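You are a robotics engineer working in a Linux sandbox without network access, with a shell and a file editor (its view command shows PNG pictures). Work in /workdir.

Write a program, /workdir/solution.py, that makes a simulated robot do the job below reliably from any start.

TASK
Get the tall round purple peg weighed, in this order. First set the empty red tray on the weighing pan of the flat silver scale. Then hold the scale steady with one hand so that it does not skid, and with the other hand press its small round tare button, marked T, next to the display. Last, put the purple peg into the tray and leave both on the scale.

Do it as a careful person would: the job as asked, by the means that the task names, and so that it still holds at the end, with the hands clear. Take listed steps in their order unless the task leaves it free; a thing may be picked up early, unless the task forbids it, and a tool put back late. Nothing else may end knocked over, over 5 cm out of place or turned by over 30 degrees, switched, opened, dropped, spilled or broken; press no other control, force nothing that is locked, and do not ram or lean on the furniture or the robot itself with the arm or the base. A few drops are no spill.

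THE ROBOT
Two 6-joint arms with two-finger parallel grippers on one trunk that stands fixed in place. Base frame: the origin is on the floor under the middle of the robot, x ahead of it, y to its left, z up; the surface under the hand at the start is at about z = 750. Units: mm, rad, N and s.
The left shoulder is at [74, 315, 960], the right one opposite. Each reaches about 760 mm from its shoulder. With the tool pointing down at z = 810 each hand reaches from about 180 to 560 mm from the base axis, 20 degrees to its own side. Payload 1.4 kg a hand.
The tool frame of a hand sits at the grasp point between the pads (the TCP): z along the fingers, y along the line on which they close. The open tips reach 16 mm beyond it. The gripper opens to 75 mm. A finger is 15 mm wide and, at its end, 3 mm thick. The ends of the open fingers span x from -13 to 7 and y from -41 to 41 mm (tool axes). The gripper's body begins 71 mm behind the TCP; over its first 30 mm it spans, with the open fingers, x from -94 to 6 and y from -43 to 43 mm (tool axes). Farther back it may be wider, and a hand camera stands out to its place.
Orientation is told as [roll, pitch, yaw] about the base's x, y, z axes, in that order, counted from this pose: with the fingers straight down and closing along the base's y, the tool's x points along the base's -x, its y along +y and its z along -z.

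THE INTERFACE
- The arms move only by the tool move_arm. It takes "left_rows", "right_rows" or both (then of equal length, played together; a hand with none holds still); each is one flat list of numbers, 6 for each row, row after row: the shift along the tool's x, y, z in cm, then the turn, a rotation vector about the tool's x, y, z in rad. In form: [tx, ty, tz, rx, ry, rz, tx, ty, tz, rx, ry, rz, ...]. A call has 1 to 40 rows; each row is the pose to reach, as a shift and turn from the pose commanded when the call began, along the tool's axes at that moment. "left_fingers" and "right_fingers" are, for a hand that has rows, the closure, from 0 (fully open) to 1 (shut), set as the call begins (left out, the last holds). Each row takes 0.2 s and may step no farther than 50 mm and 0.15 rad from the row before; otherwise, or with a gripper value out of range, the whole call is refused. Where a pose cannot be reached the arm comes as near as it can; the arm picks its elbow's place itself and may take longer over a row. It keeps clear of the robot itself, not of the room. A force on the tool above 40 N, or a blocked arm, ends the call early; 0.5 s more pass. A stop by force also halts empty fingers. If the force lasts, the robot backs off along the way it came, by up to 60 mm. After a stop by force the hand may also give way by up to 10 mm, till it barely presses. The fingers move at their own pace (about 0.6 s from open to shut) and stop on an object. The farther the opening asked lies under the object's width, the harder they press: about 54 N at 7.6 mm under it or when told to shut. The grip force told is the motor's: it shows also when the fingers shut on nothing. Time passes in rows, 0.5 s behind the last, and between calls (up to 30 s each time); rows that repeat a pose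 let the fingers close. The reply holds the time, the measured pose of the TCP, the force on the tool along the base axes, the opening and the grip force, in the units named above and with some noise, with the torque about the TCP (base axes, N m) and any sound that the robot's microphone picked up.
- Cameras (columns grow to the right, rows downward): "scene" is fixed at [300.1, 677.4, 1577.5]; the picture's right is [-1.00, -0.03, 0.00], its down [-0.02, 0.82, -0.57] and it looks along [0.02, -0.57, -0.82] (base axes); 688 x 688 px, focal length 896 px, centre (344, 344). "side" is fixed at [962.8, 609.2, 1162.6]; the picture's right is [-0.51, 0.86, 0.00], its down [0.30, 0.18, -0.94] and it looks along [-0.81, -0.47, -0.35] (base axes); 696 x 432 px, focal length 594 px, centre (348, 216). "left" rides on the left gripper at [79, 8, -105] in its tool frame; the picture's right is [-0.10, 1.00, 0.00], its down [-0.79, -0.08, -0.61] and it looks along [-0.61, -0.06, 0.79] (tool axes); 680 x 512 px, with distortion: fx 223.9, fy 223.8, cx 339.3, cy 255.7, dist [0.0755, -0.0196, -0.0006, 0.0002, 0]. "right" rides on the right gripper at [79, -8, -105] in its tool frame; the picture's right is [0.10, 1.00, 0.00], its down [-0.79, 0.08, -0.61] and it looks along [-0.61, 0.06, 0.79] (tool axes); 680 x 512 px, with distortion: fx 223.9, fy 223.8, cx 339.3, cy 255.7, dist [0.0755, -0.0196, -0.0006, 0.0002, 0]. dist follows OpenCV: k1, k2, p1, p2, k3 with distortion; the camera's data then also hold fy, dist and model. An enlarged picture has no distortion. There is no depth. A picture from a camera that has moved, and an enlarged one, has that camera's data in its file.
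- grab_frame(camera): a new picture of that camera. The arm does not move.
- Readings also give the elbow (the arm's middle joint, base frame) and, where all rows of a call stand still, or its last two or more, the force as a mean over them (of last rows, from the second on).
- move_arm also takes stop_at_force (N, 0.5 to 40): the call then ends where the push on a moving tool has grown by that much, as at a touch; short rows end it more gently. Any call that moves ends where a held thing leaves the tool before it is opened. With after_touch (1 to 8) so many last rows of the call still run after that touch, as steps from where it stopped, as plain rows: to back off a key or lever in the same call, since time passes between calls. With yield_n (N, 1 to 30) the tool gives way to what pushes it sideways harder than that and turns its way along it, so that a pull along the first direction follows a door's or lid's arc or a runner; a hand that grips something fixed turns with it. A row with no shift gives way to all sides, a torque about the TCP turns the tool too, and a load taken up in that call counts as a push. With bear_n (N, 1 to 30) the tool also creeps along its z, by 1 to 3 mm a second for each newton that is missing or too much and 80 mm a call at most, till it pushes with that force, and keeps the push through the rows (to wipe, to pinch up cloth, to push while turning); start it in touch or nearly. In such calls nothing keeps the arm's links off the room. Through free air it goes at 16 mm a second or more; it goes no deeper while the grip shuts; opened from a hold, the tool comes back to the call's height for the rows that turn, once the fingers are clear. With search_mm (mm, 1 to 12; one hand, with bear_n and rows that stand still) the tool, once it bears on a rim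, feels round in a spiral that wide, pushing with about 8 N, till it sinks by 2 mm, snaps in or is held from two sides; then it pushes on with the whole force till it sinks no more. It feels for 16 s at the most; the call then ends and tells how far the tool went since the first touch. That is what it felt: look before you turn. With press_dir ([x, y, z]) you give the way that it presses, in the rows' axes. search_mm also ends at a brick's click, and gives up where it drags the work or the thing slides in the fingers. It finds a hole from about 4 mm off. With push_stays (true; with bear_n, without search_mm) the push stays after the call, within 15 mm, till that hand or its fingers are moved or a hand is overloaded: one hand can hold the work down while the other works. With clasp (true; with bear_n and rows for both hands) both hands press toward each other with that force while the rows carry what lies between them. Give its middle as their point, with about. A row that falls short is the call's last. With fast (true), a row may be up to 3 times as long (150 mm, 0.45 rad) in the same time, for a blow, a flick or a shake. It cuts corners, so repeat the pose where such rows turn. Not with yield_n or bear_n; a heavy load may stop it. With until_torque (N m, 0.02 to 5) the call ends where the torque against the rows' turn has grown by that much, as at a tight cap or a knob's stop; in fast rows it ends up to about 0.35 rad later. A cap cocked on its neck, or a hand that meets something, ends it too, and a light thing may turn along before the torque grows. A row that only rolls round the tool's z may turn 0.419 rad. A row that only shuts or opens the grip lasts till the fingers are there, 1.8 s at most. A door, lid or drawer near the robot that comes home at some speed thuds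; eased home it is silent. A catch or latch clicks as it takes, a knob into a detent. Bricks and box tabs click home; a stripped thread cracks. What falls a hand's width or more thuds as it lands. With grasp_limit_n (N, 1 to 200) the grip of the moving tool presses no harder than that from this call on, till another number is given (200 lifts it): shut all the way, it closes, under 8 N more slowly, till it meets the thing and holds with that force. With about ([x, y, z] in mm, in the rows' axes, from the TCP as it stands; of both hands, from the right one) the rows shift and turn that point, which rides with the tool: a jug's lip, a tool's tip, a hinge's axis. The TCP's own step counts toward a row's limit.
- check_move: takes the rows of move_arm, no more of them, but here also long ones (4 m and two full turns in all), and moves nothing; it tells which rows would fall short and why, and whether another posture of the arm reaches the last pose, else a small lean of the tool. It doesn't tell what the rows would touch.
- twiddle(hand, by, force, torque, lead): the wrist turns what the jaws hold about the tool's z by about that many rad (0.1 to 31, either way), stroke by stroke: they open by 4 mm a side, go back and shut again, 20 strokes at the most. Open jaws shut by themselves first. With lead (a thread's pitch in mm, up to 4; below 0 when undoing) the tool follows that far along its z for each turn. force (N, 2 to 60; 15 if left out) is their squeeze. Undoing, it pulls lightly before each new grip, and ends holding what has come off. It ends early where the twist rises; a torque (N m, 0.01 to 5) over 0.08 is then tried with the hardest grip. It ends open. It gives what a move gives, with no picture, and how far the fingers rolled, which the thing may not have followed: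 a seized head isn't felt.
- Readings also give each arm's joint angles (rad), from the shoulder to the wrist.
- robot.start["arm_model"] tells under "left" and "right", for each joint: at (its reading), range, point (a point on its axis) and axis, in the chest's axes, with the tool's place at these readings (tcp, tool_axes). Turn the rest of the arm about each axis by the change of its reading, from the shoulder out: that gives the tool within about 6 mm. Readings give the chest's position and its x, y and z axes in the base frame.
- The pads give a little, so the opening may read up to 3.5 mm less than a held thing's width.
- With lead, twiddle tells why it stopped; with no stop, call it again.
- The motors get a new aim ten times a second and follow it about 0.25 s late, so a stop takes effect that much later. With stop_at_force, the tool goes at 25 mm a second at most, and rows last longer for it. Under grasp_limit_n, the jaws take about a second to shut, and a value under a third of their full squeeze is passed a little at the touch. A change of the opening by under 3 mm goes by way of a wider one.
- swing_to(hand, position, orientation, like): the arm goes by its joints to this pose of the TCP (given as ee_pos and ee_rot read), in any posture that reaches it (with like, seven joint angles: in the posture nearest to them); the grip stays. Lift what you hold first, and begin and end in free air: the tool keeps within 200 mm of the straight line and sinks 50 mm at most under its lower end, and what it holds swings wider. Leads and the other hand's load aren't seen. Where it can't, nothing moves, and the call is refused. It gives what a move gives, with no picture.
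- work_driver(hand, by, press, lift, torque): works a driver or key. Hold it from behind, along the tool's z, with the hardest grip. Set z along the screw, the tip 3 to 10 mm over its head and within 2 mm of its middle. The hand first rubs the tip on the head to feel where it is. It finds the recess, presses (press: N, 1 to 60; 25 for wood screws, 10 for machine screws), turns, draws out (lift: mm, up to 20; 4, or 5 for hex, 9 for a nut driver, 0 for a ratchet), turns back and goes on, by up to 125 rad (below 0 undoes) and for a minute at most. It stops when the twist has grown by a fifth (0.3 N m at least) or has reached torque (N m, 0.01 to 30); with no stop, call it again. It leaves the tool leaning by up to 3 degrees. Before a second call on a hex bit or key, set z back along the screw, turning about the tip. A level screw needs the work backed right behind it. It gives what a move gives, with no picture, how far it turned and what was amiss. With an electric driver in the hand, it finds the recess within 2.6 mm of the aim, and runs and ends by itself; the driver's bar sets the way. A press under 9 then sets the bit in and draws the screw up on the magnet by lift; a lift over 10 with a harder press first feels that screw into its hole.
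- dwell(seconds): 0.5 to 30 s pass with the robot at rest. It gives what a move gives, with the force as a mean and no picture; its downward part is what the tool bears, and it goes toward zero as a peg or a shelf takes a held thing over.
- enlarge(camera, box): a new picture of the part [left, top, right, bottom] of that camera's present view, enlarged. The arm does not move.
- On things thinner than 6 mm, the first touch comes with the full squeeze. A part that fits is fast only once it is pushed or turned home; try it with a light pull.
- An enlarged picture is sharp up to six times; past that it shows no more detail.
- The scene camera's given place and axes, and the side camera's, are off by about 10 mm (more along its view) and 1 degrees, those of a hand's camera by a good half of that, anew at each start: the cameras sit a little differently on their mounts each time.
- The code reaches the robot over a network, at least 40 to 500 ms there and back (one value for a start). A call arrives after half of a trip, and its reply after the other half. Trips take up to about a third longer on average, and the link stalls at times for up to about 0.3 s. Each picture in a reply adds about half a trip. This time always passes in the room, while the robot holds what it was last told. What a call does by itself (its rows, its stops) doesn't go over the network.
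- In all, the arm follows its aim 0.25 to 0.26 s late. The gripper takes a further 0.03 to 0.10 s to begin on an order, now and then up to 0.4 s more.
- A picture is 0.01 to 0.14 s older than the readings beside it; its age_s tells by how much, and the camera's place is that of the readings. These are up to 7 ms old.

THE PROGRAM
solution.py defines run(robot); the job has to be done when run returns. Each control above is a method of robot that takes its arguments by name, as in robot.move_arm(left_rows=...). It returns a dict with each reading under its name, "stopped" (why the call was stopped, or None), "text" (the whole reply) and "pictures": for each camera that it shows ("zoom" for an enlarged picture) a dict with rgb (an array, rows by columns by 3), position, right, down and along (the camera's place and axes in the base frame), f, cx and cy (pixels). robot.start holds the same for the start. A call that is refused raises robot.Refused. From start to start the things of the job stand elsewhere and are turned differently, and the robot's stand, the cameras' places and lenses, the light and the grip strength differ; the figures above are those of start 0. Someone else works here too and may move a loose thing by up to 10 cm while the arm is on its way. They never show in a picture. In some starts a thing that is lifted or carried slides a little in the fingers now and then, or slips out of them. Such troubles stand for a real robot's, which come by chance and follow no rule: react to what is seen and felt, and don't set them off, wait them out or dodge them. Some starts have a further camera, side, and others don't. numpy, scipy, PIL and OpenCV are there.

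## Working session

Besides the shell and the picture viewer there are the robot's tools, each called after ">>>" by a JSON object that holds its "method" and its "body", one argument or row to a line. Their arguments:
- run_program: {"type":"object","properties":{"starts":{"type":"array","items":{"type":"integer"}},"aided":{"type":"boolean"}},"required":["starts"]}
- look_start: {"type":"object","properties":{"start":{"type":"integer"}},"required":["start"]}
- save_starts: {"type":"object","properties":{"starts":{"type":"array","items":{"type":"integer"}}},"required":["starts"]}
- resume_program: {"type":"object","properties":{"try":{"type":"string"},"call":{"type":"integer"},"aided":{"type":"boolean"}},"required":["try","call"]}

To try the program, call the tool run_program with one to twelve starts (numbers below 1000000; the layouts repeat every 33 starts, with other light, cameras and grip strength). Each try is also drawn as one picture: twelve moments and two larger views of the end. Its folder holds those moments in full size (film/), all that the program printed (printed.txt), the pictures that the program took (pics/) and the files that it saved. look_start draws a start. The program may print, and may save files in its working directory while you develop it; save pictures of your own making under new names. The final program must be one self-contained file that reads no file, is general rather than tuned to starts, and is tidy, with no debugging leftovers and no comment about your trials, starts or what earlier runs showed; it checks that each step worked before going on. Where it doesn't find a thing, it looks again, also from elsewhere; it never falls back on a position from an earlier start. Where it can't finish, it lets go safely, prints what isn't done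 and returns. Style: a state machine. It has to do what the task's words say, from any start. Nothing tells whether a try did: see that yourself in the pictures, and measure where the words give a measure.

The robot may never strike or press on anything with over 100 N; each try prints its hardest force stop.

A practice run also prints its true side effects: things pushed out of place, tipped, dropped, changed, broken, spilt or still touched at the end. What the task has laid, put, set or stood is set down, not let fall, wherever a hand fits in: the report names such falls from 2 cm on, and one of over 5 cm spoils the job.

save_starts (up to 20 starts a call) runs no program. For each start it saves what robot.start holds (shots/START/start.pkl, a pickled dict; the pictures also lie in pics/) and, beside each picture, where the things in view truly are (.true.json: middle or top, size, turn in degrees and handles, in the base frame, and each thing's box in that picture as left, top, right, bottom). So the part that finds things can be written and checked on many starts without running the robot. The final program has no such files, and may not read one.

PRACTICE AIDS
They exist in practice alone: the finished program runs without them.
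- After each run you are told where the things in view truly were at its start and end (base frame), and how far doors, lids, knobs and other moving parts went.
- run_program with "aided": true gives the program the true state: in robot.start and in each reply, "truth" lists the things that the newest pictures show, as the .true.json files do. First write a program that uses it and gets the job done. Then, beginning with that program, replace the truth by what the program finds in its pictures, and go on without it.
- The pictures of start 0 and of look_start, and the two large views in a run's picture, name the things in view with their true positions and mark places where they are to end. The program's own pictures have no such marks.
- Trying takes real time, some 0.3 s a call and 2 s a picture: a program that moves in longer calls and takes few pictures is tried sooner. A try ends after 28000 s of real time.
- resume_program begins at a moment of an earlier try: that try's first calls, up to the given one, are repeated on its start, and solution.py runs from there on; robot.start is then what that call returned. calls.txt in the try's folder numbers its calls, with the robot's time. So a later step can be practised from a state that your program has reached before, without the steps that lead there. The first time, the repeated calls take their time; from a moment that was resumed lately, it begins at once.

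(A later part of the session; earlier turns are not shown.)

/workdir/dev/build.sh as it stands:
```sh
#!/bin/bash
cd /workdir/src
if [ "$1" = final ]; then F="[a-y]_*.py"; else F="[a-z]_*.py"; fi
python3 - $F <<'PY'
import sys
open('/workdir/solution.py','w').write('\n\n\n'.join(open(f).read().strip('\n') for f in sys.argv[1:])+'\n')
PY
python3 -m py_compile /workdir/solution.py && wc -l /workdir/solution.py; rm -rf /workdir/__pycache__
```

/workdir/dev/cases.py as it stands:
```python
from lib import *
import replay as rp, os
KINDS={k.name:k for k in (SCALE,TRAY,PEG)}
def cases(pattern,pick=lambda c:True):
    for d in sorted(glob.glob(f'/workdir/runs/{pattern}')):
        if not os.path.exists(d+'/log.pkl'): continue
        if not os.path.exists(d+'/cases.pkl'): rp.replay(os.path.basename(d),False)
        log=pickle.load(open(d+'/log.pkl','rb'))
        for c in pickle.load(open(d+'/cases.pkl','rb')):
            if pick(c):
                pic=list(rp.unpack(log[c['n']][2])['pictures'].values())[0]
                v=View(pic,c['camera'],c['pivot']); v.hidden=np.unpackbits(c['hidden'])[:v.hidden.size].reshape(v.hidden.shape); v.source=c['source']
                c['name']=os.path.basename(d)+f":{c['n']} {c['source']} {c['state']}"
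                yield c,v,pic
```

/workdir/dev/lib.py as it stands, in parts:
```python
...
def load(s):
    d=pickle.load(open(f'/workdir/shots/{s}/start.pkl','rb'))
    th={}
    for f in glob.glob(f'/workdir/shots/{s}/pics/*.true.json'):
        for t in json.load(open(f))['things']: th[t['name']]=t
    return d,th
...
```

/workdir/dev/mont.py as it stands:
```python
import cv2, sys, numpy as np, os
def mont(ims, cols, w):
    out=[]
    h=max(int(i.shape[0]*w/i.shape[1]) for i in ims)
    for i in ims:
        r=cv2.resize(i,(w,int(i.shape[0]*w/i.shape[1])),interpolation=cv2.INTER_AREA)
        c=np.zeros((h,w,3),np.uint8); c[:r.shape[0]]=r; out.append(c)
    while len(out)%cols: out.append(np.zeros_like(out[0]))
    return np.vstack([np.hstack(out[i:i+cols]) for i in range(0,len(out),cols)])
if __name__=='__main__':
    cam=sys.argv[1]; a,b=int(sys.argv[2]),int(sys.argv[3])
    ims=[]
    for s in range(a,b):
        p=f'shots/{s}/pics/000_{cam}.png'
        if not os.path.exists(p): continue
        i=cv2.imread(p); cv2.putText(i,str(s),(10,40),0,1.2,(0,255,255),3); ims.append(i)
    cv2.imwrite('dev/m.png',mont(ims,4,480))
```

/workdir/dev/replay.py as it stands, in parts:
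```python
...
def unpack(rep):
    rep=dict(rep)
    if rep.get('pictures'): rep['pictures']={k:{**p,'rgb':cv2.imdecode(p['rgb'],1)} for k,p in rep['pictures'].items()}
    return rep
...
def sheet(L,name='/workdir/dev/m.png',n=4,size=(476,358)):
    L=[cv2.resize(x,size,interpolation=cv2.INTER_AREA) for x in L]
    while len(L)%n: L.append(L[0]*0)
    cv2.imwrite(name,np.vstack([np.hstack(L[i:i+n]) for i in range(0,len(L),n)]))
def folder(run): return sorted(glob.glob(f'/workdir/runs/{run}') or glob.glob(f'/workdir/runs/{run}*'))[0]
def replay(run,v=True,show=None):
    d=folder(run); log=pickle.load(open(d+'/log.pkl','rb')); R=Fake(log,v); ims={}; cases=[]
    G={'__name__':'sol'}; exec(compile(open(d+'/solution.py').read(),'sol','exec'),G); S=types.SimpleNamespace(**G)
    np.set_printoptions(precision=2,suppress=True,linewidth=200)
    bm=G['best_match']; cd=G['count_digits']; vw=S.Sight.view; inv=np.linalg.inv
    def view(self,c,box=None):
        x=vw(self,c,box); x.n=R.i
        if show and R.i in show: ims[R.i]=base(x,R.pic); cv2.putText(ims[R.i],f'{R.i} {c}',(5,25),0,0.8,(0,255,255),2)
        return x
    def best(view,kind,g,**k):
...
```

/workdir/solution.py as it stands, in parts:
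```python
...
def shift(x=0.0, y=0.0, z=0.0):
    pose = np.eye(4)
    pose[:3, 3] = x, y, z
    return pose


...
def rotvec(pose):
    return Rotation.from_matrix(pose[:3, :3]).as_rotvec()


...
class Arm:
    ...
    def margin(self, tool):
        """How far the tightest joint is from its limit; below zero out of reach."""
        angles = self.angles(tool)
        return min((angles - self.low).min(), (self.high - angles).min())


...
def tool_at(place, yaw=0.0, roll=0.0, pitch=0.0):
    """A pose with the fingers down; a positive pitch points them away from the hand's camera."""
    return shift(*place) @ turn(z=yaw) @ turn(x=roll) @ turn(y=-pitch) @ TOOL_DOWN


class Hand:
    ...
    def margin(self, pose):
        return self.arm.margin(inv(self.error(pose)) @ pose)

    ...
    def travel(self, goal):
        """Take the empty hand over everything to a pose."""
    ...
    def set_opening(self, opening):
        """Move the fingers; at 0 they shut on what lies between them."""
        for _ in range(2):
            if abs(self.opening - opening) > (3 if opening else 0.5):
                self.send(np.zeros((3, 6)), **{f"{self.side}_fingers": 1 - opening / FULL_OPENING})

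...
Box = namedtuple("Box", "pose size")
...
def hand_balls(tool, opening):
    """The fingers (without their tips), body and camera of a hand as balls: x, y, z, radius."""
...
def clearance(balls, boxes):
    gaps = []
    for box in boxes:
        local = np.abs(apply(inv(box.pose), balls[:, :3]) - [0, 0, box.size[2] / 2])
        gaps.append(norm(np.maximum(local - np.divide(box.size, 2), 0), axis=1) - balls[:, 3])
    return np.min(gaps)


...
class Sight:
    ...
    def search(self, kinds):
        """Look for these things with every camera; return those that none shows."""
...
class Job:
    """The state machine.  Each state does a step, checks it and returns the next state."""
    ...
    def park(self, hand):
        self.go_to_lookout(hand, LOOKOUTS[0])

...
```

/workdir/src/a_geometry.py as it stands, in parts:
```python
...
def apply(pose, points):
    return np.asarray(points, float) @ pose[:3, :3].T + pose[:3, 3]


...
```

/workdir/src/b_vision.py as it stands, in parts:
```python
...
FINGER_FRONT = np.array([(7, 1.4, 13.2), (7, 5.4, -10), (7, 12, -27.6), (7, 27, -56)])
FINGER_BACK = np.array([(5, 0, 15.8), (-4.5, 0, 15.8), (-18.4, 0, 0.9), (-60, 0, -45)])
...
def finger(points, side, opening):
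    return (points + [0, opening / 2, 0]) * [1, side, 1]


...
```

```bash
cd /workdir/dev; python3 replay.py 010_start17 | sed -n '/== grasp_peg/,$p' | head -22| cut -c1-230; echo; python3 replay.py 010_start18 | sed -n '/== grasp_peg/,$p' | head -16| cut -c1-200; echo;  python3 replay.py 010_start21 | sed -n '/== press_tare/,$p' | head -12| cut -c1-200
```

```text
== grasp_peg tilt [[-1.0, -1.0, 4.4], [-0.6, 7.3, -2.9]]
 64 82s l n4 d[  0 -19 -64]  -> [268 109 879] F[ 0  1 -3] w0.0 
 65 84s l n10 d[-143  148 -111]  -> [302 328 949] F[-2 -1 -1] w0.0 
 66 86s l n3 d[0 0 0] {'left_fingers': 0.0} -> [302 329 950] F[-2 -1 -2] w74.8 
 67 88s r n4 d[ -9  21 -64]  -> [353  -5 887] F[ 0  0 -2] w0.0 
 68 90s r n11 d[243 -69 -72]  -> [ 216 -222  907] F[2 2 0] w0.0 
 69 92s r n3 d[0 0 0] {'right_fingers': 0.15} -> [ 215 -223  907] F[3 2 0] w64.0 
 70 93s r n2 d[2 3 4]  -> [ 214 -224  903] F[0 1 1] w64.0 
      pic71 right peg q1.00 [ 213 -195  744] yaw4 lean0.08
 72 95s r n4 d[-2 16 55]  -> [ 210 -201  851] F[ 2 -1  2] w64.0 
      pic73 right peg q1.00 [ 216 -193  746] yaw3 lean0.08
 74 96s r n3 d[ 4  0 53] {'stop_at_force': 18} -> [ 211 -200  841] F[ 0 -1  2] w64.0  right hand out of reach, approached as far as the arm can: row 1 (row 1: the arm would meet the robot's body; short by 17.0 mm and 0.0 rad)
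 75 97s r n3 d[ 3  0 43] {'stop_at_force': 18} -> [ 211 -200  841] F[ 1 -1  3] w64.0  right hand out of reach, approached as far as the arm can: row 1 (row 1: the arm would meet the robot's body; short by 21.0 mm and 0.0 rad)
 76 98s r n3 d[ 3  0 43] {'stop_at_force': 18} -> [ 211 -200  841] F[0 0 2] w64.0  right hand out of reach, approached as far as the arm can: row 1 (row 1: the arm would meet the robot's body; short by 21.0 mm and 0.0 rad)
grasp_peg: the right hand falls short of its aim
== recover tilt [[-1.0, -1.0, 4.4], [-0.6, 7.3, -2.9]]
 77 99s r n3 d[-19  -5 -50]  -> [ 211 -198  890] F[ 1  0 -2] w64.0 
 78 100s r n3 d[0 0 0] {'right_fingers': 0.0} -> [ 211 -198  890] F[ 0  1 -2] w75.0 
== survey tilt [[-1.0, -1.0, 4.4], [-0.6, 7.3, -2.9]]
      pic79 left scale q0.94 [366  93 750] yaw-58 lean0.01
      pic80 right scale q0.87 [363  98 734] yaw-54 lean0.03
      pic81 scene scale q0.95 [385  89 768] yaw-55 lean0.03

== grasp_peg tilt [[-1.4, 2.3, -3.1], [6.4, 2.6, 1.4]]
 68 90s l n4 d[ -4 -23 -65]  -> [281 102 887] F[ 0 -1 -2] w0.0 
 69 93s l n10 d[  28  198 -135]  -> [299 331 953] F[ 0 -1 -2] w0.0 
 70 95s l n3 d[0 0 0] {'left_fingers': 0.0} -> [299 331 954] F[ 0  0 -1] w74.9 
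 71 96s r n4 d[ -4  16 -60]  -> [261 -39 881] F[ 1  0 -2] w0.0 
 72 99s r n10 d[  51 -129  -55]  -> [ 188 -161  902] F[3 2 0] w0.0 
 73 100s r n3 d[0 0 0] {'right_fingers': 0.15} -> [ 186 -162  902] F[2 1 0] w64.4 
grasp_peg: the right hand does not see the peg
== recover tilt [[-1.4, 2.3, -3.1], [6.4, 2.6, 1.4]]
 75 102s r n3 d[0 0 0] {'right_fingers': 0.0} -> [ 186 -162  902] F[ 0 -1  0] w74.9 
== survey tilt [[-1.4, 2.3, -3.1], [6.4, 2.6, 1.4]]
      pic78 scene scale q0.97 [361   3 753] yaw-99 lean0.03
      pic80 scene scale q0.99 [359   0 751] yaw-100 lean0.01
      pic76 left tray q0.99 [359   9 763] yaw78 lean0.03
      pic78 scene tray q1.00 [363 -32 746] yaw81 lean0.01
      pic79 side tray q0.99 [367  33 764] yaw80 lean0.01

== press_tare tilt [[2.4, 5.0, -3.3], [0.0, 0.0, 0.0]]
 47 71s r n12 d[112 276  64]  -> [197 -55 871] F[ 1 -1  2] w75.1 
 48 73s r n3 d[0 0 0] {'right_fingers': 1.0} -> [198 -54 871] F[-1  0  2] w0.0 
 49 74s r n2 d[-4  1 -2]  -> [200 -57 869] F[-3 -1 -1] w0.0 
      pic50 right scale q0.85 [307  33 769] yaw-100 lean0.09
      pic50 right peg q1.00 [ 300 -190  727] yaw-9 lean0.06
 51 77s r n3 d[ 9 17 50]  -> [200 -22 830] F[1 0 3] w0.0 
press_tare: the right hand does not see the scale
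== recover tilt [[2.4, 5.0, -3.3], [2.3, 4.5, -8.0]]
 53 79s r n4 d[ -6  27 -67]  -> [199 -21 895] F[ 1 -1 -2] w0.0 
 54 81s r n3 d[0 0 0] {'right_fingers': 0.0} -> [199 -22 896] F[ 0  1 -3] w75.1 
 55 83s l n5 d[  -7  -36 -100]  -> [231  91 879] F[ 0  0 -1] w0.0 Traceback (most recent call last):
  File "/workdir/dev/replay.py", line 89, in <module>
    replay(sys.argv[1],True,show)
    ~~~~~~^^^^^^^^^^^^^^^^^^^^^^^
  File "/workdir/dev/replay.py", line 82, in replay
    try: J.run()
         ~~~~~^^
  File "sol", line 1104, in run
  File "/workdir/dev/replay.py", line 79, in g
    return f()
  File "sol", line 1337, in grasp_peg
  File "sol", line 1158, in reach_for
  File "sol", line 1144, in close_in
  File "sol", line 1047, in track
  File "sol", line 1038, in look
  File "sol", line 1023, in measure
  File "sol", line 500, in recognise
  File "/workdir/dev/replay.py", line 65, in best
    if v and (m or k2): print(f'      pic{view.n} {view.source} {kind.name}',f'q{m.quality:.2f} {m.pose[:3,3].round().astype(int)} yaw{np.degrees(S.yaw_of(m.pose)):.0f} lean{S.lean_of(m.pose):.2f}{t}' if m else 'none')
                        ~~~~~^^^^^^^^^^^^^^^^^^^^^^^^^^^^^^^^^^^^^^^^^^^^^^^^^^^^^^^^^^^^^^^^^^^^^^^^^^^^^^^^^^^^^^^^^^^^^^^^^^^^^^^^^^^^^^^^^^^^^^^^^^^^^^^^^^^^^^^^^^^^^^^^^^^^^^^^^^^^^^^^^^^^^^^^^^^^^^^^^^^^^^^^^^^^^
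BrokenPipeError: [Errno 32] Broken pipe
Exception ignored on flushing sys.stdout:
BrokenPipeError: [Errno 32] Broken pipe
Traceback (most recent call last):
  File "/workdir/dev/replay.py", line 89, in <module>
    replay(sys.argv[1],True,show)
    ~~~~~~^^^^^^^^^^^^^^^^^^^^^^^
  File "/workdir/dev/replay.py", line 82, in replay
    try: J.run()
         ~~~~~^^
  File "sol", line 1104, in run
  File "/workdir/dev/replay.py", line 79, in g
    return f()
  File "sol", line 1224, in survey
  File "sol", line 998, in search
  File "sol", line 500, in recognise
  File "/workdir/dev/replay.py", line 65, in best
    if v and (m or k2): print(f'      pic{view.n} {view.source} {kind.name}',f'q{m.quality:.2f} {m.pose[:3,3].round().astype(int)} yaw{np.degrees(S.yaw_of(m.pose)):.0f} lean{S.lean_of(m.pose):.2f}{t}' if m else 'none')
                        ~~~~~^^^^^^^^^^^^^^^^^^^^^^^^^^^^^^^^^^^^^^^^^^^^^^^^^^^^^^^^^^^^^^^^^^^^^^^^^^^^^^^^^^^^^^^^^^^^^^^^^^^^^^^^^^^^^^^^^^^^^^^^^^^^^^^^^^^^^^^^^^^^^^^^^^^^^^^^^^^^^^^^^^^^^^^^^^^^^^^^^^^^^^^^^^^^^
BrokenPipeError: [Errno 32] Broken pipe
```

```bash
cd /workdir/dev; cat > pics.py <<'E'
"""pics.py run:idx ... raw recorded pictures"""
from replay import *
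L=[]; logs={}
for a in sys.argv[1:]:
    r,ids=a.split(':'); log=logs.setdefault(r,pickle.load(open(folder(r)+'/log.pkl','rb')))
    for i in ids.split(','):
        p=list(unpack(log[int(i)][2])['pictures'].values())[0]; im=p['rgb'][...,::-1].copy(); cv2.putText(im,f'{r}:{i}',(5,25),0,0.8,(0,255,255),2); L.append(im)
sheet(L,n=min(3,len(L)),size=(600,452))
E
python3 pics.py 010_start17:73 010_start18:74 010_start21:50,52 010_start22:52 010_start20:50; grep -n 'grab_frame' ../runs/010_start22/calls.txt | sed -n 14,24p | cut -c1-60 | tr '\n' ' '
```

```text
42:42 50.7 s grab_frame 44:44 53.1 s grab_frame 46:46 54.7 s grab_frame 51:51 63.5 s grab_frame 53:53 65.0 s grab_frame 58:58 71.9 s grab_frame 59:59 72.0 s grab_frame 60:60 72.2 s grab_frame 61:61 72.3 s grab_frame 67:67 79.0 s grab_frame 72:72 88.6 s grab_frame Traceback (most recent call last):
  File "/workdir/dev/pics.py", line 7, in <module>
    p=list(unpack(log[int(i)][2])['pictures'].values())[0]; im=p['rgb'][...,::-1].copy(); cv2.putText(im,f'{r}:{i}',(5,25),0,0.8,(0,255,255),2); L.append(im)
      ~~~~~~~~~~~~~~~~~~~~~~~~~~~~~~~~~~~~~~~~~~~~~~~~~^^^
IndexError: list index out of range
```

View /workdir/dev/m.png

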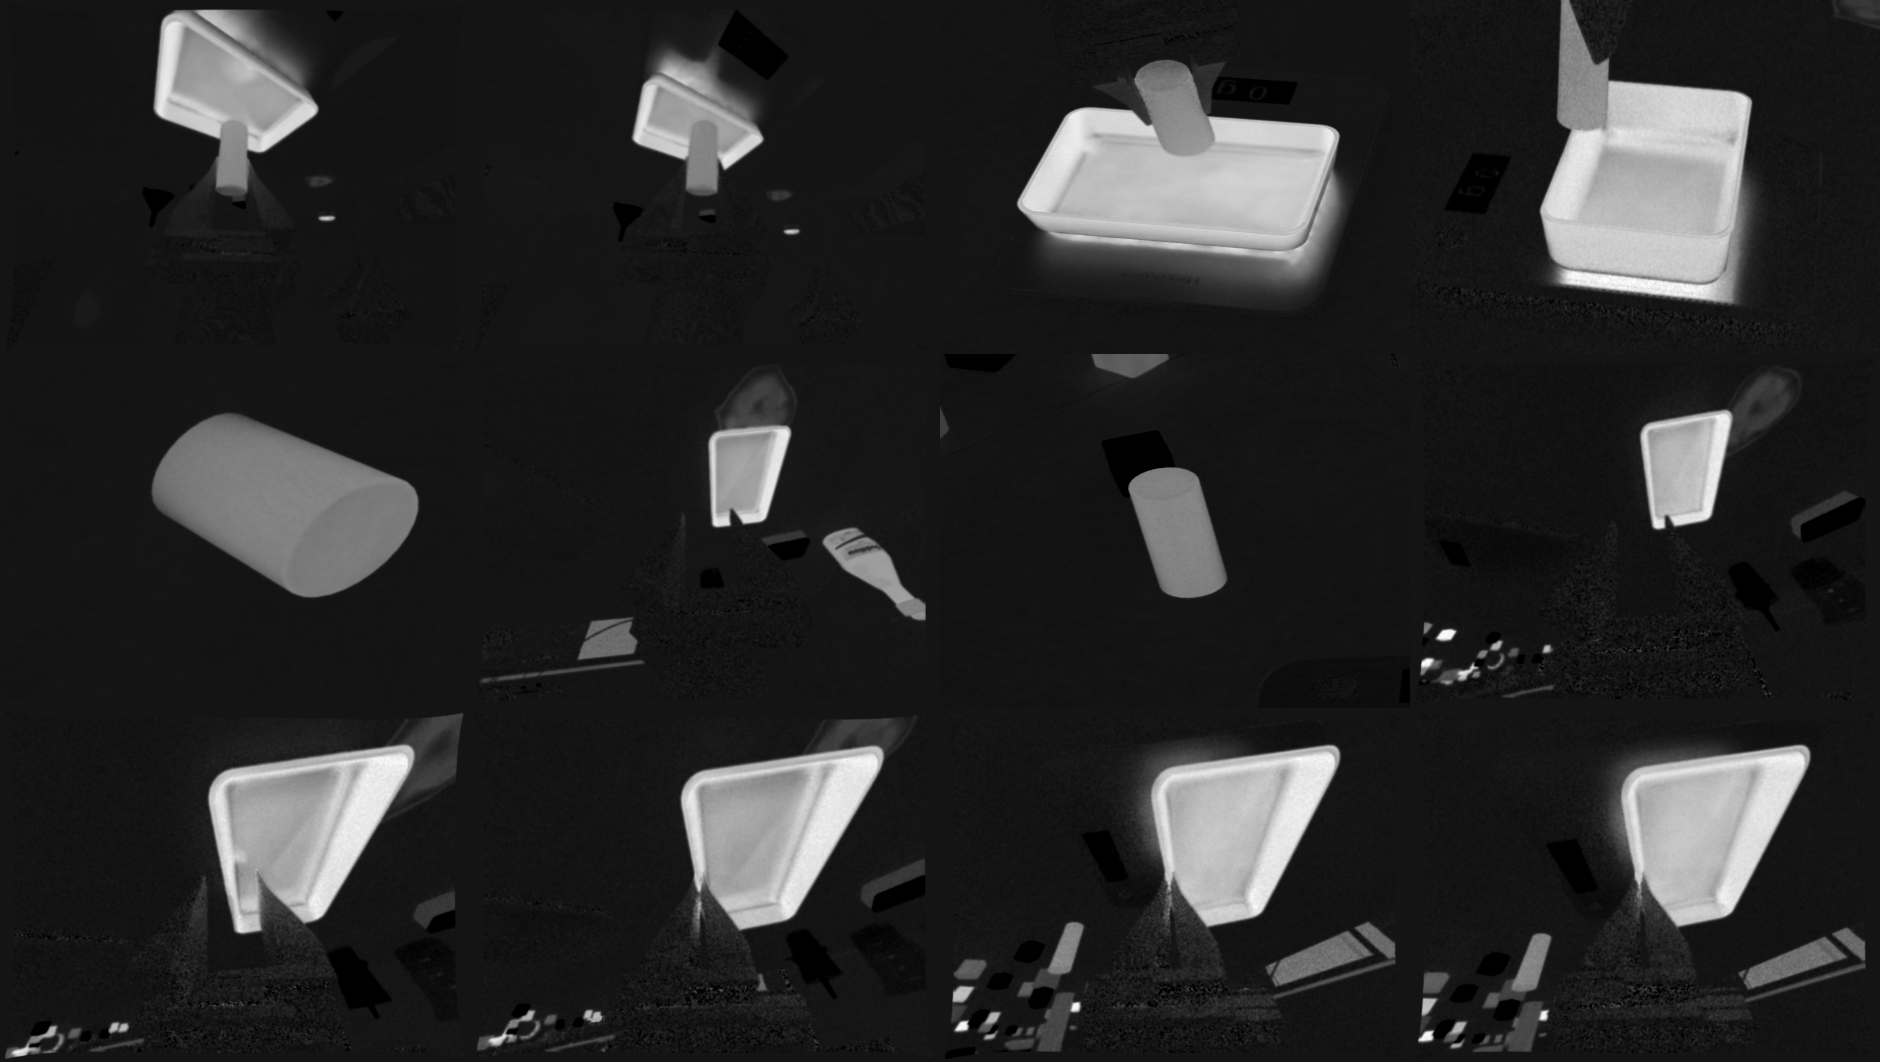

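```bash
cd /workdir/dev; python3 pics.py 010_start17:73 010_start18:74 010_start21:50,52 010_start22:51,53
```

```text
(no output)
```

View /workdir/dev/m.png

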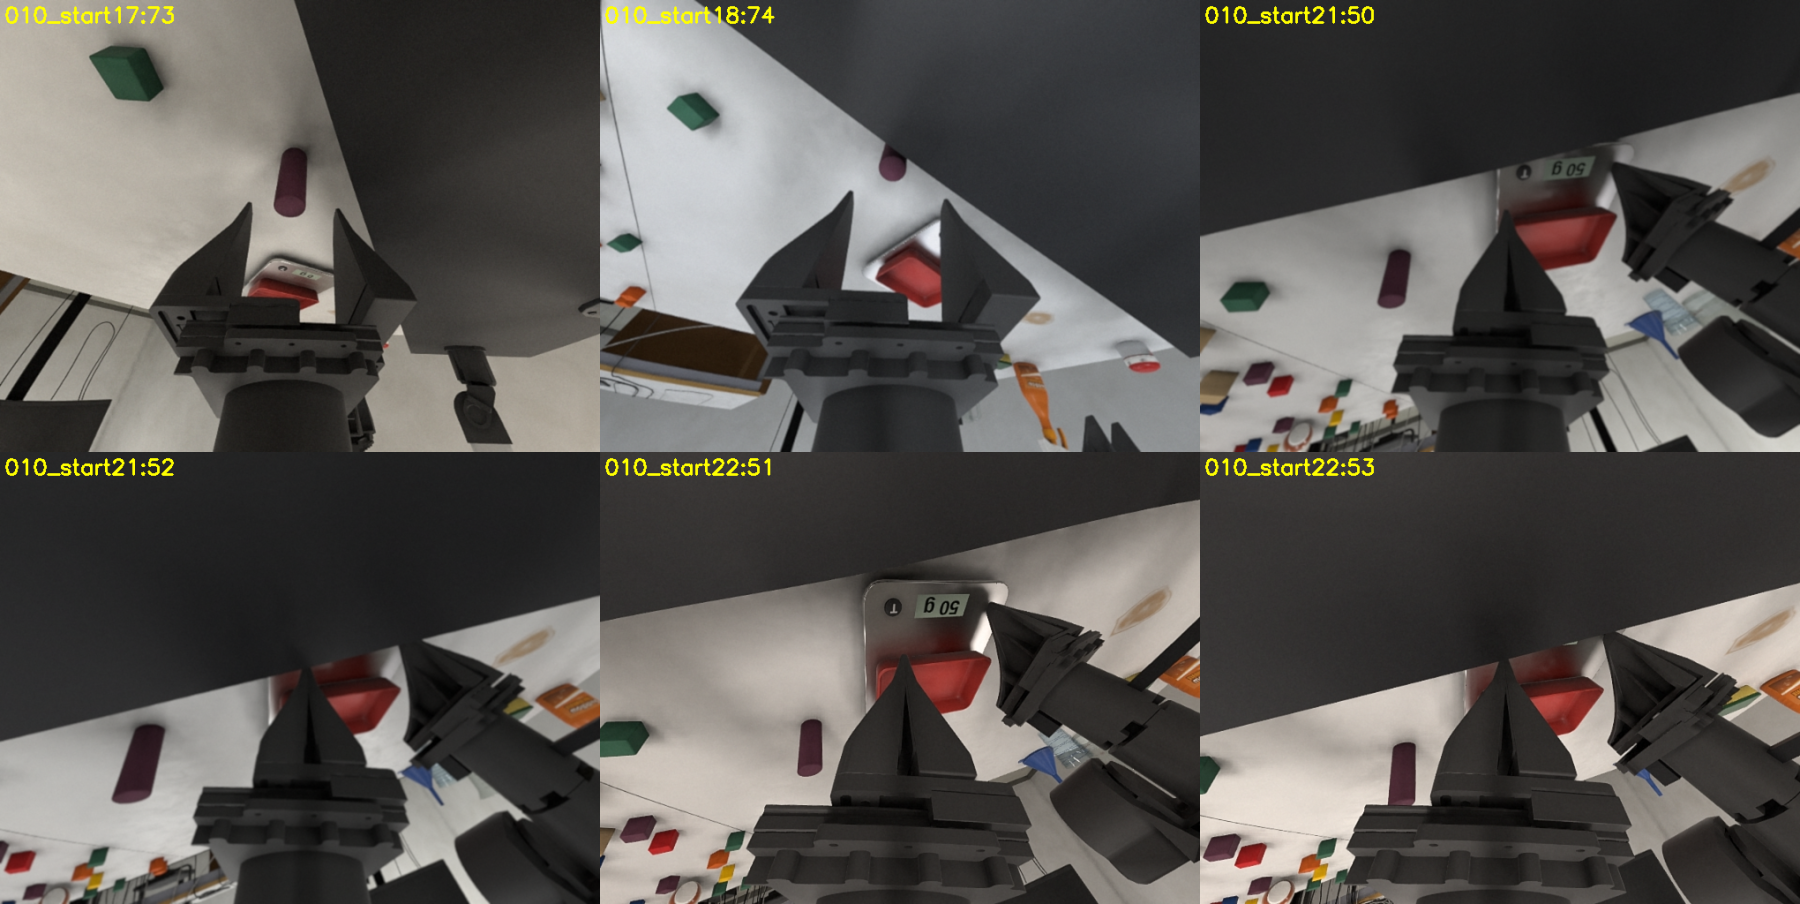

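```bash
cd /workdir/dev; cat > t22.py <<'E'
from cases import *
rows=[]
for pat in ['010_start17','010_start18','010_start21','010_start22','010_start20']:
  seen=set(); A=[]
  for c,v,pic in cases(pat,lambda c:c['source']=='right' and c['n']<130 and c['camera'][0,3]<200 and c['state'] in('press_tare','grasp_peg')):
    if c['n'] in seen: continue
    seen.add(c['n'])
    dark=((v.grey<0.42)&(v.hidden==0)).astype('u1'); n,l,st,_=cv2.connectedComponentsWithStats(dark); k=1+st[1:,4].argmax()
    m=(l==k).astype('u1'); e=(cv2.dilate(m,np.ones((3,3)))-m)&(1-cv2.dilate(v.hidden,np.ones((9,9))))&(cv2.dilate(v.grey,np.ones((7,7)))>0.7)
    ln=cv2.HoughLines(e.astype('u1'),1,np.pi/720,80)
    if ln is None: continue
    r,t=ln[0,0]; p=np.array([np.cos(t),np.sin(t)])*r; d=np.array([-np.sin(t),np.cos(t)])
    rays=np.c_[(np.array([p,p+300*d])-v.centre)/v.focal,[1,1]]@v.camera[:3,:3].T; N=np.cross(*rays); N/=norm(N)
    eye=v.camera[:3,3]; A.append([N[0],N[2],N[0]*eye[0]+N[2]*eye[2]])
    if len(A)<4: print(c['name'],eye.round(),N.round(2),'x at z=830,850,870',[round((A[-1][2]-N[2]*z)/N[0]) for z in (830,850,870)])
  rows+=A
A=np.array(rows); x=np.linalg.lstsq(A[:,:2],A[:,2],rcond=None)[0]; print(x,np.percentile(np.abs(A[:,:2]@x-A[:,2]),[50,90]))
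E
python3 t22.py; python3 - <<'E'
import pickle,json
d=pickle.load(open('/workdir/shots/17/start.pkl','rb'))
print([k for k in d])
E
```

```text
010_start17:71 right grasp_peg [ 167. -318.  995.] [-1.   -0.05  0.01] x at z=830,850,870 [166, 166, 166]
010_start17:73 right grasp_peg [ 166. -298.  942.] [-1.   -0.05 -0.04] x at z=830,850,870 [170, 169, 169]
010_start17:91 right grasp_peg [ 159. -308.  998.] [-1.   -0.05 -0.06] x at z=830,850,870 [169, 168, 166]
010_start18:49 right press_tare [168. -78. 972.] [-1.    0.01  0.  ] x at z=830,850,870 [168, 168, 168]
010_start18:51 right press_tare [168. -57. 923.] [-1.    0.01 -0.05] x at z=830,850,870 [172, 171, 170]
010_start18:53 right press_tare [176. -61. 922.] [-1.    0.01  0.06] x at z=830,850,870 [170, 172, 173]
010_start21:50 right press_tare [108. -80. 968.] [-0.9   0.02 -0.43] x at z=830,850,870 [174, 165, 155]
010_start21:80 right press_tare [109. -83. 968.] [-0.91 -0.03 -0.42] x at z=830,850,870 [173, 164, 154]
010_start21:108 right press_tare [109. -82. 967.] [-0.91 -0.03 -0.42] x at z=830,850,870 [173, 163, 154]
010_start22:51 right press_tare [142. -72. 960.] [-0.97 -0.04 -0.22] x at z=830,850,870 [171, 167, 162]
010_start22:83 right press_tare [143. -73. 961.] [-0.98 -0.05 -0.19] x at z=830,850,870 [168, 164, 160]
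010_start22:112 right press_tare [142. -73. 961.] [-0.98 -0.04 -0.19] x at z=830,850,870 [168, 164, 160]
010_start20:122 right press_tare [ 91. -68. 979.] [-0.85 -0.06 -0.52] x at z=830,850,870 [181, 169, 157]
[169.13 844.59] [2.22 3.45]
['stopped', 'text', 'time', 'left_ee_pos', 'left_ee_rot', 'left_force', 'left_moment', 'left_grip_width', 'left_grasp_force', 'left_joint angles', 'left_elbow', 'right_ee_pos', 'right_ee_rot', 'right_force', 'right_moment', 'right_grip_width', 'right_grasp_force', 'right_joint angles', 'right_elbow', 'chest position', 'chest axes', 'pictures', 'arm_model']
```

View /workdir/runs/010_start21/pics/000_side.png

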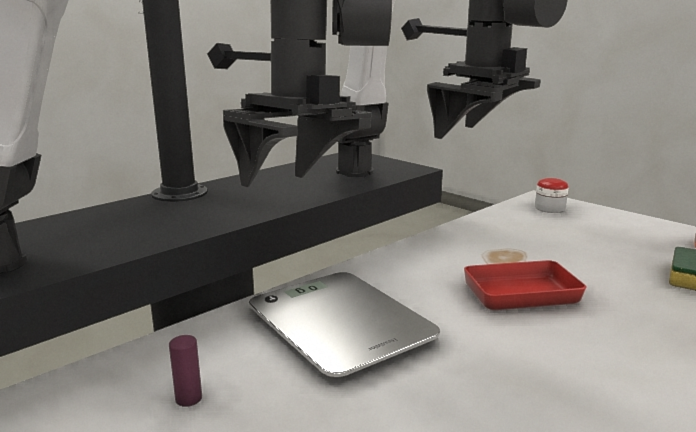

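```bash
cd /workdir; cp solution.py dev/last_unaided.py; cat > dev/probe_tail.py <<'E'


def run(robot):
    import pickle
    J=Job(robot); h=J.right; J.park(J.left); rng=np.random.default_rng(1); out=[]
    h.travel(tool_at((320,-200,900)))
    n=0
    while n<260:
        opening=[0,64][n>=130]
        if n in (0,130): h.set_opening(opening)
        yaw,roll,pitch=rng.uniform(-1.3,2.2),rng.uniform(-.5,.5)*(n%2),rng.uniform(-.8,.5)
        down=n%5==4
        p=np.array([rng.uniform(140,200),rng.uniform(-230,0),930.]) if down else np.array([290,rng.uniform(-230,0),rng.uniform(785,830)])
        d=np.array([0,0,-4.]) if down else np.array([-3.,0,0])
        poses=[tool_at(p+k*d,yaw,roll,pitch) for k in range(39)]
        if min(h.arm.margin(x) for x in poses[:34])<0.03: continue
        rows=[inv(h.reading)@x for x in poses]; rows=[np.r_[r[:3,3]/10,rotvec(r)] for r in rows]
        try: rep=robot.check_move(right_rows=np.ravel(rows).tolist())
        except robot.Refused as e: rep={'text':'REFUSED '+str(e)}
        out.append((opening,poses,{k:v for k,v in rep.items() if k!='pictures'})); n+=1
    pickle.dump(out,open('probe.pkl','wb'))
    print(out[0][2]); print(out[4][2]['text'])
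E
dev/build.sh final; cat dev/probe_tail.py >> solution.py
```

```text
1378 /workdir/solution.py
```

>>> {"method": "run_program", "body": {
  "starts": [1],
  "aided": true
}}

```text
start 1: the program ran to its end; ended at 38 s after 264 calls; force stops 0; side effects: none; picture: runs/011_start1/film.png
truly, at the start (base frame, mm): sorting tray middle [380.0, 314.0, 764.0], turned 164.0 degrees; bench scale pan top [409.0, 8.0, 768.0], turned -47.0 degrees; bench scale middle [396.0, -4.0, 759.0], turned -47.0 degrees; bench scale tare button middle [371.0, -103.0, 769.0], slid to -0.0 (shut 0.0, open 2.0); thick peg middle [341.0, -227.0, 785.0], turned -24.0 degrees; dial middle [270.0, 720.0, 798.0], turned to 0.0 degrees (shut 0.0, open 355.0); kitchen timer middle [270.0, 720.0, 767.0], turned -80.0 degrees; cube middle [296.0, -313.0, 762.0], turned -26.0 degrees; sponge middle [590.0, 560.0, 766.0]; cube middle [225.0, -411.0, 762.0], turned -82.0 degrees; small spray bottle trigger middle [560.0, 749.0, 930.0], turned to -0.0 degrees (shut 0.0, open 20.0); cube middle [345.0, -433.0, 797.0], turned -44.0 degrees; small spray bottle middle [570.0, 720.0, 862.0], turned -70.0 degrees; plain wooden block middle [345.0, -427.0, 767.0], turned -63.0 degrees
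truly, at the end (base frame, mm): sorting tray middle [380.0, 314.0, 764.0], turned 164.0 degrees; bench scale pan top [409.0, 8.0, 768.0], turned -47.0 degrees; bench scale middle [396.0, -4.0, 759.0], turned -47.0 degrees; bench scale tare button middle [371.0, -103.0, 769.0], slid to -0.0 (shut 0.0, open 2.0); thick peg middle [341.0, -227.0, 785.0], turned -24.0 degrees; cube middle [296.0, -313.0, 762.0], turned -26.0 degrees; cube middle [345.0, -433.0, 797.0], turned -44.0 degrees; plain wooden block middle [345.0, -427.0, 767.0], turned -63.0 degrees; cube middle [225.0, -411.0, 762.0], turned -82.0 degrees; cube middle [266.0, -468.0, 762.0], turned -64.0 degrees; cube middle [471.0, -443.0, 762.0], turned -28.0 degrees; cube middle [351.0, -519.0, 787.0], turned -56.0 degrees; cube middle [316.0, -521.0, 762.0], turned -90.0 degrees; cube middle [350.0, -520.0, 762.0], turned -60.0 degrees; plain wooden block middle [462.0, -502.0, 767.0], turned -61.0 degrees; cube middle [535.0, -459.0, 762.0], turned -26.0 degrees
truly, parts that move: bench scale tare button slides from 0 (shut) to 2 (open) mm: -0 at the start, -0 to -0 on the way, -0 at the end; dial turns from 0 (shut) to 355 (open) degrees: 0 at the start, 0 to 0 on the way, 0 at the end; small spray bottle trigger turns from 0 (shut) to 20 (open) degrees: -0 at the start, -0 to -0 on the way, -0 at the end
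n reach': '', 'truth': [{'name': 'sorting tray', 'centre': [380.0, 314.0, 764.0], 'size': [150.0, 100.0, 28.0], 'yaw': 164.0, 'tilt': 0, 'foot_top_z': [750.0, 778.0]}, {'name': 'bench scale pan', 'top': [409.0, 8.0, 768.0], 'size': [146.0, 140.0], 'yaw': -47.0}, {'name': 'bench scale', 'centre': [396.0, -4.0, 759.0], 'size': [170.0, 220.0, 18.0], 'yaw': -47.0, 'tilt': 0, 'foot_top_z': [750.0, 768.0]}, {'name': 'bench scale tare button', 'centre': [371.0, -103.0, 769.0], 'handles': [[371.0, -103.0, 771.0]], 'moves': 'slides', 'axis': [0.0, 0.0, -1.0], 'now': -0.0, 'shut_open': [0.0, 2.0]}, {'name': 'thick peg', 'centre': [341.0, -227.0, 785.0], 'size': [28.0, 28.0, 70.0], 'yaw': -24.0, 'tilt': 0, 'foot_top_z': [750.0, 820.0]}, {'name': 'cube', 'centre': [296.0, -313.0, 762.0], 'size': [25.0, 25.0, 25.0], 'yaw': -26.0, 'tilt': 0, 'foot_top_z': [750.0, 775.0]}, {'name': 'cube', 'centre': [345.0, -433.0, 797.0], 'size': [25.0, 25.0, 25.0], 'yaw': -44.0, 'tilt': 0, 'foot_top_z': [785.0, 810.0]}, {'name': 'plain wooden block', 'centre': [345.0, -427.0, 767.0], 'size': [35.0, 35.0, 35.0], 'yaw': -63.0, 'tilt': 0, 'foot_top_z': [750.0, 785.0]}, {'name': 'cube', 'centre': [225.0, -411.0, 762.0], 'size': [25.0, 25.0, 25.0], 'yaw': -82.0, 'tilt': 0, 'foot_top_z': [750.0, 775.0]}, {'name': 'cube', 'centre': [266.0, -468.0, 762.0], 'size': [25.0, 25.0, 25.0], 'yaw': -64.0, 'tilt': 0, 'foot_top_z': [750.0, 775.0]}, {'name': 'cube', 'centre': [471.0, -443.0, 762.0], 'size': [25.0, 25.0, 25.0], 'yaw': -28.0, 'tilt': 0, 'foot_top_z': [750.0, 775.0]}, {'name': 'cube', 'centre': [351.0, -519.0, 787.0], 'size': [25.0, 25.0, 25.0], 'yaw': -56.0, 'tilt': 0, 'foot_top_z': [775.0, 800.0]}, {'name': 'cube', 'centre': [316.0, -521.0, 762.0], 'size': [25.0, 25.0, 25.0], 'yaw': -90.0, 'tilt': 0, 'foot_top_z':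 [750.0, 775.0]}, {'name': 'cube', 'centre': [350.0, -520.0, 762.0], 'size': [25.0, 25.0, 25.0], 'yaw': -60.0, 'tilt': 0, 'foot_top_z': [750.0, 775.0]}, {'name': 'plain wooden block', 'centre': [462.0, -502.0, 767.0], 'size': [35.0, 35.0, 35.0], 'yaw': -61.0, 'tilt': 0, 'foot_top_z': [750.0, 785.0]}, {'name': 'cube', 'centre': [535.0, -459.0, 762.0], 'size': [25.0, 25.0, 25.0], 'yaw': -26.0, 'tilt': 0, 'foot_top_z': [750.0, 775.0]}]}
right hand would fall short: row 36, 37, 38, 39 (row 36: the arm would meet the robot's body; short by 6.0 mm and 0.0 rad; no clear posture reaches the last pose from here; it does with the tool turned by [-0.244, 0.07, 0.0] rad about the base axes)
```

```bash
cd /workdir; cp dev/last_unaided.py solution.py; cd dev; cat > t23.py <<'E'
from lib import *
import re
out=pickle.load(open('/workdir/runs/011_start1/probe.pkl','rb'))
print({k:str(v)[:80] for k,v in out[0][2].items() if k!='truth'}); print({k:str(v)[:80] for k,v in out[4][2].items() if k!='truth'})
B=[]; why=Counter()
for op,poses,rep in out:
    m=re.search(r'\(row (\d+): ([^;]*);(?: short by ([\d.]+) mm)?',rep['text'])
    why[m.group(2) if m else rep['text'][:40]]+=1
    if m and 'body' in m.group(2) and int(m.group(1))>1:
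        k=int(m.group(1))-1; d=poses[1][:3,3]-poses[0][:3,3]
        B.append((op,shift(*-d/norm(d)*float(m.group(3)))@poses[k],d,float(m.group(3))))
print(why,len(B),np.percentile([b[3] for b in B],[10,50,90]))
pickle.dump(B,open('/tmp/B.pkl','wb'))
for xf,zt in product((165,170,175),(845,850)):
    box=Box(shift(xf-150,0,zt-60),(300,1000,60))
    g=np.array([clearance(hand_balls(p,op),[box]) for op,p,d,_ in B]); dn=np.array([d[2]<0 for _,_,d,_ in B])
    print(xf,zt,np.percentile(g[~dn],[5,25,50,75,95]),np.percentile(g[dn],[5,25,50,75,95]))
E
python3 t23.py
```

```text
{'stopped': 'None', 'text': 'every row is in reach', 'every row is in reach': ''}
{'stopped': 'None', 'text': 'right hand would fall short: row 36, 37, 38, 39 (row 36: the arm would meet the ', 'right hand would fall short': "row 36, 37, 38, 39 (row 36: the arm would meet the robot's body; short by 6.0 mm"}
Counter({"the arm would meet the robot's body": 215, 'every row is in reach': 45}) 211 [3. 5. 6.]
165 845 [-6.46  0.3   3.83  6.6  14.11] [ 1.24 17.88 26.53 28.   29.  ]
165 850 [-8.58 -1.41  2.1   5.11 11.11] [-1.46 13.43 21.69 23.   24.  ]
170 845 [-10.78  -3.73  -0.44   2.41   9.95] [-2.5  17.2  25.73 28.   29.  ]
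170 850 [-12.52  -5.31  -2.     0.73   7.9 ] [-5.55 12.59 20.96 23.   24.  ]
175 845 [-14.8   -7.84  -4.79  -1.59   6.41] [-5.63 16.2  25.57 27.99 29.  ]
175 850 [-15.9   -8.6   -6.08  -3.27   4.28] [-8.42 11.35 20.62 22.99 24.  ]
```

```bash
cd /workdir/dev; cat > t24.py <<'E'
from lib import *
B=pickle.load(open('/tmp/B.pkl','rb'))
def seg(a,b,n=12): return np.linspace(a,b,n)
def cloud(op):
    P={}
    f=np.vstack([seg(a,b) for a,b in zip(FINGER_FRONT,FINGER_FRONT[1:])]); b=np.vstack([seg(a,b) for a,b in zip(FINGER_BACK,FINGER_BACK[1:])]); f0=f*[1,0,1]
    P['ffront']=np.vstack([finger(np.vstack([f,f0]),s,op) for s in(1,-1)]); P['fback']=np.vstack([finger(b,s,op) for s in(1,-1)])
    P['body']=np.array([(x,y,z) for x in np.linspace(-94,6,21) for y in np.linspace(-43,43,19) for z in(-71,-86,-101)])
    P['cam']=np.array([(x,y,z) for x in (70,85,100) for y in(-23,-8,7) for z in(-100,-115,-130)])
    return P
def dist(W,xf,zt):
    q=np.c_[W[:,0]-xf,np.maximum(W[:,2]-zt,zt-60-W[:,2])]
    return norm(np.maximum(q,0),axis=1)+np.minimum(q.max(1),0)
C={op:cloud(op) for op in(0,64)}
W=[{k:apply(p,v) for k,v in C[op].items()} for op,p,d,_ in B]
for xf,zt in product((150,155,160,165,170),(840,845,850)):
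    g=np.array([min(dist(w,xf,zt).min() for w in x.values()) for x in W]); print(xf,zt,np.percentile(g,[5,25,50,75,95]).round(1),end=' | ' if zt<850 else '\n')
xf,zt=160,850; R={}
for (op,p,d,_),x in zip(B,W):
    k=min(x,key=lambda k:dist(x[k],xf,zt).min()); dd=dist(x[k],xf,zt); i=dd.argmin()
    R.setdefault((k,op,bool(d[2]<0)),[]).append([dd[i],*C[op][k][i]])
for k in sorted(R): print(k,len(R[k]),np.percentile(np.array(R[k])[:,0],[0,25,50,75,100]).round(1),np.median(R[k],0)[1:])
E
python3 t24.py
```

```text
150 840 [11.1 15.3 18.8 22.  35.1] | 150 845 [ 9.1 14.1 16.5 18.5 32.3] | 150 850 [ 7.5 12.  14.5 16.4 29.3]
155 840 [ 6.6 10.8 14.5 20.1 32.6] | 155 845 [ 5.6  9.3 12.5 15.7 28.3] | 155 850 [ 3.7  8.2 10.7 12.1 25.7]
160 840 [ 1.8  6.1 10.2 17.4 28.4] | 160 845 [ 1.4  5.   8.  14.5 25.9] | 160 850 [ 0.9  3.9  6.6 10.1 22.2]
165 840 [-2.4  1.5  6.3 14.8 23.9] | 165 845 [-2.9  0.6  3.7 11.  22.2] | 165 850 [-3.5 -0.4  2.1  9.4 19.3]
170 840 [-6.2 -2.8  2.2 11.2 22.4] | 170 845 [-6.9 -3.5 -0.1  9.3 17.9] | 170 850 [-7.6 -4.4 -1.6  5.3 15.7]
('body', 0, False) 31 [-2.6  1.3  2.6  7.6 27.7] [-14.  43. -71.]
('body', 0, True) 2 [5.7 6.4 7.  7.7 8.3] [-36.5  43.  -71. ]
('body', 64, False) 7 [ 2.9 10.  21.1 23.6 26.5] [-94.  43. -71.]
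('cam', 0, False) 2 [0.9 1.  1.2 1.3 1.4] [ 100.  -23. -100.]
('cam', 64, False) 8 [-4.3 -1.4  0.7  2.6 10.6] [ 100.   -15.5 -100. ]
('fback', 0, False) 3 [21.6 22.2 22.8 23.8 24.7] [-56.22   0.   -40.83]
('fback', 0, True) 13 [ 8.  10.8 11.  11.2 12.1] [-4.5  0.  15.8]
('fback', 64, False) 8 [ 4.8  5.8 10.4 18.  32. ] [-19.01  32.     0.  ]
('fback', 64, True) 24 [ 7.  10.1 10.6 11.7 65.5] [-1.91 32.   15.8 ]
('ffront', 0, False) 30 [ 1.6  6.5  7.6  8.1 27.2] [  7.    13.36 -40.51]
('ffront', 0, True) 7 [ 6.4  7.1  7.7  9.1 16.7] [  7.    20.18 -43.09]
('ffront', 64, False) 75 [ 0.9  2.8  5.2  6.3 27.8] [  7.    33.4  -40.51]
('ffront', 64, True) 1 [5.4 5.4 5.4 5.4 5.4] [  7.   -35.22   2.65]
```

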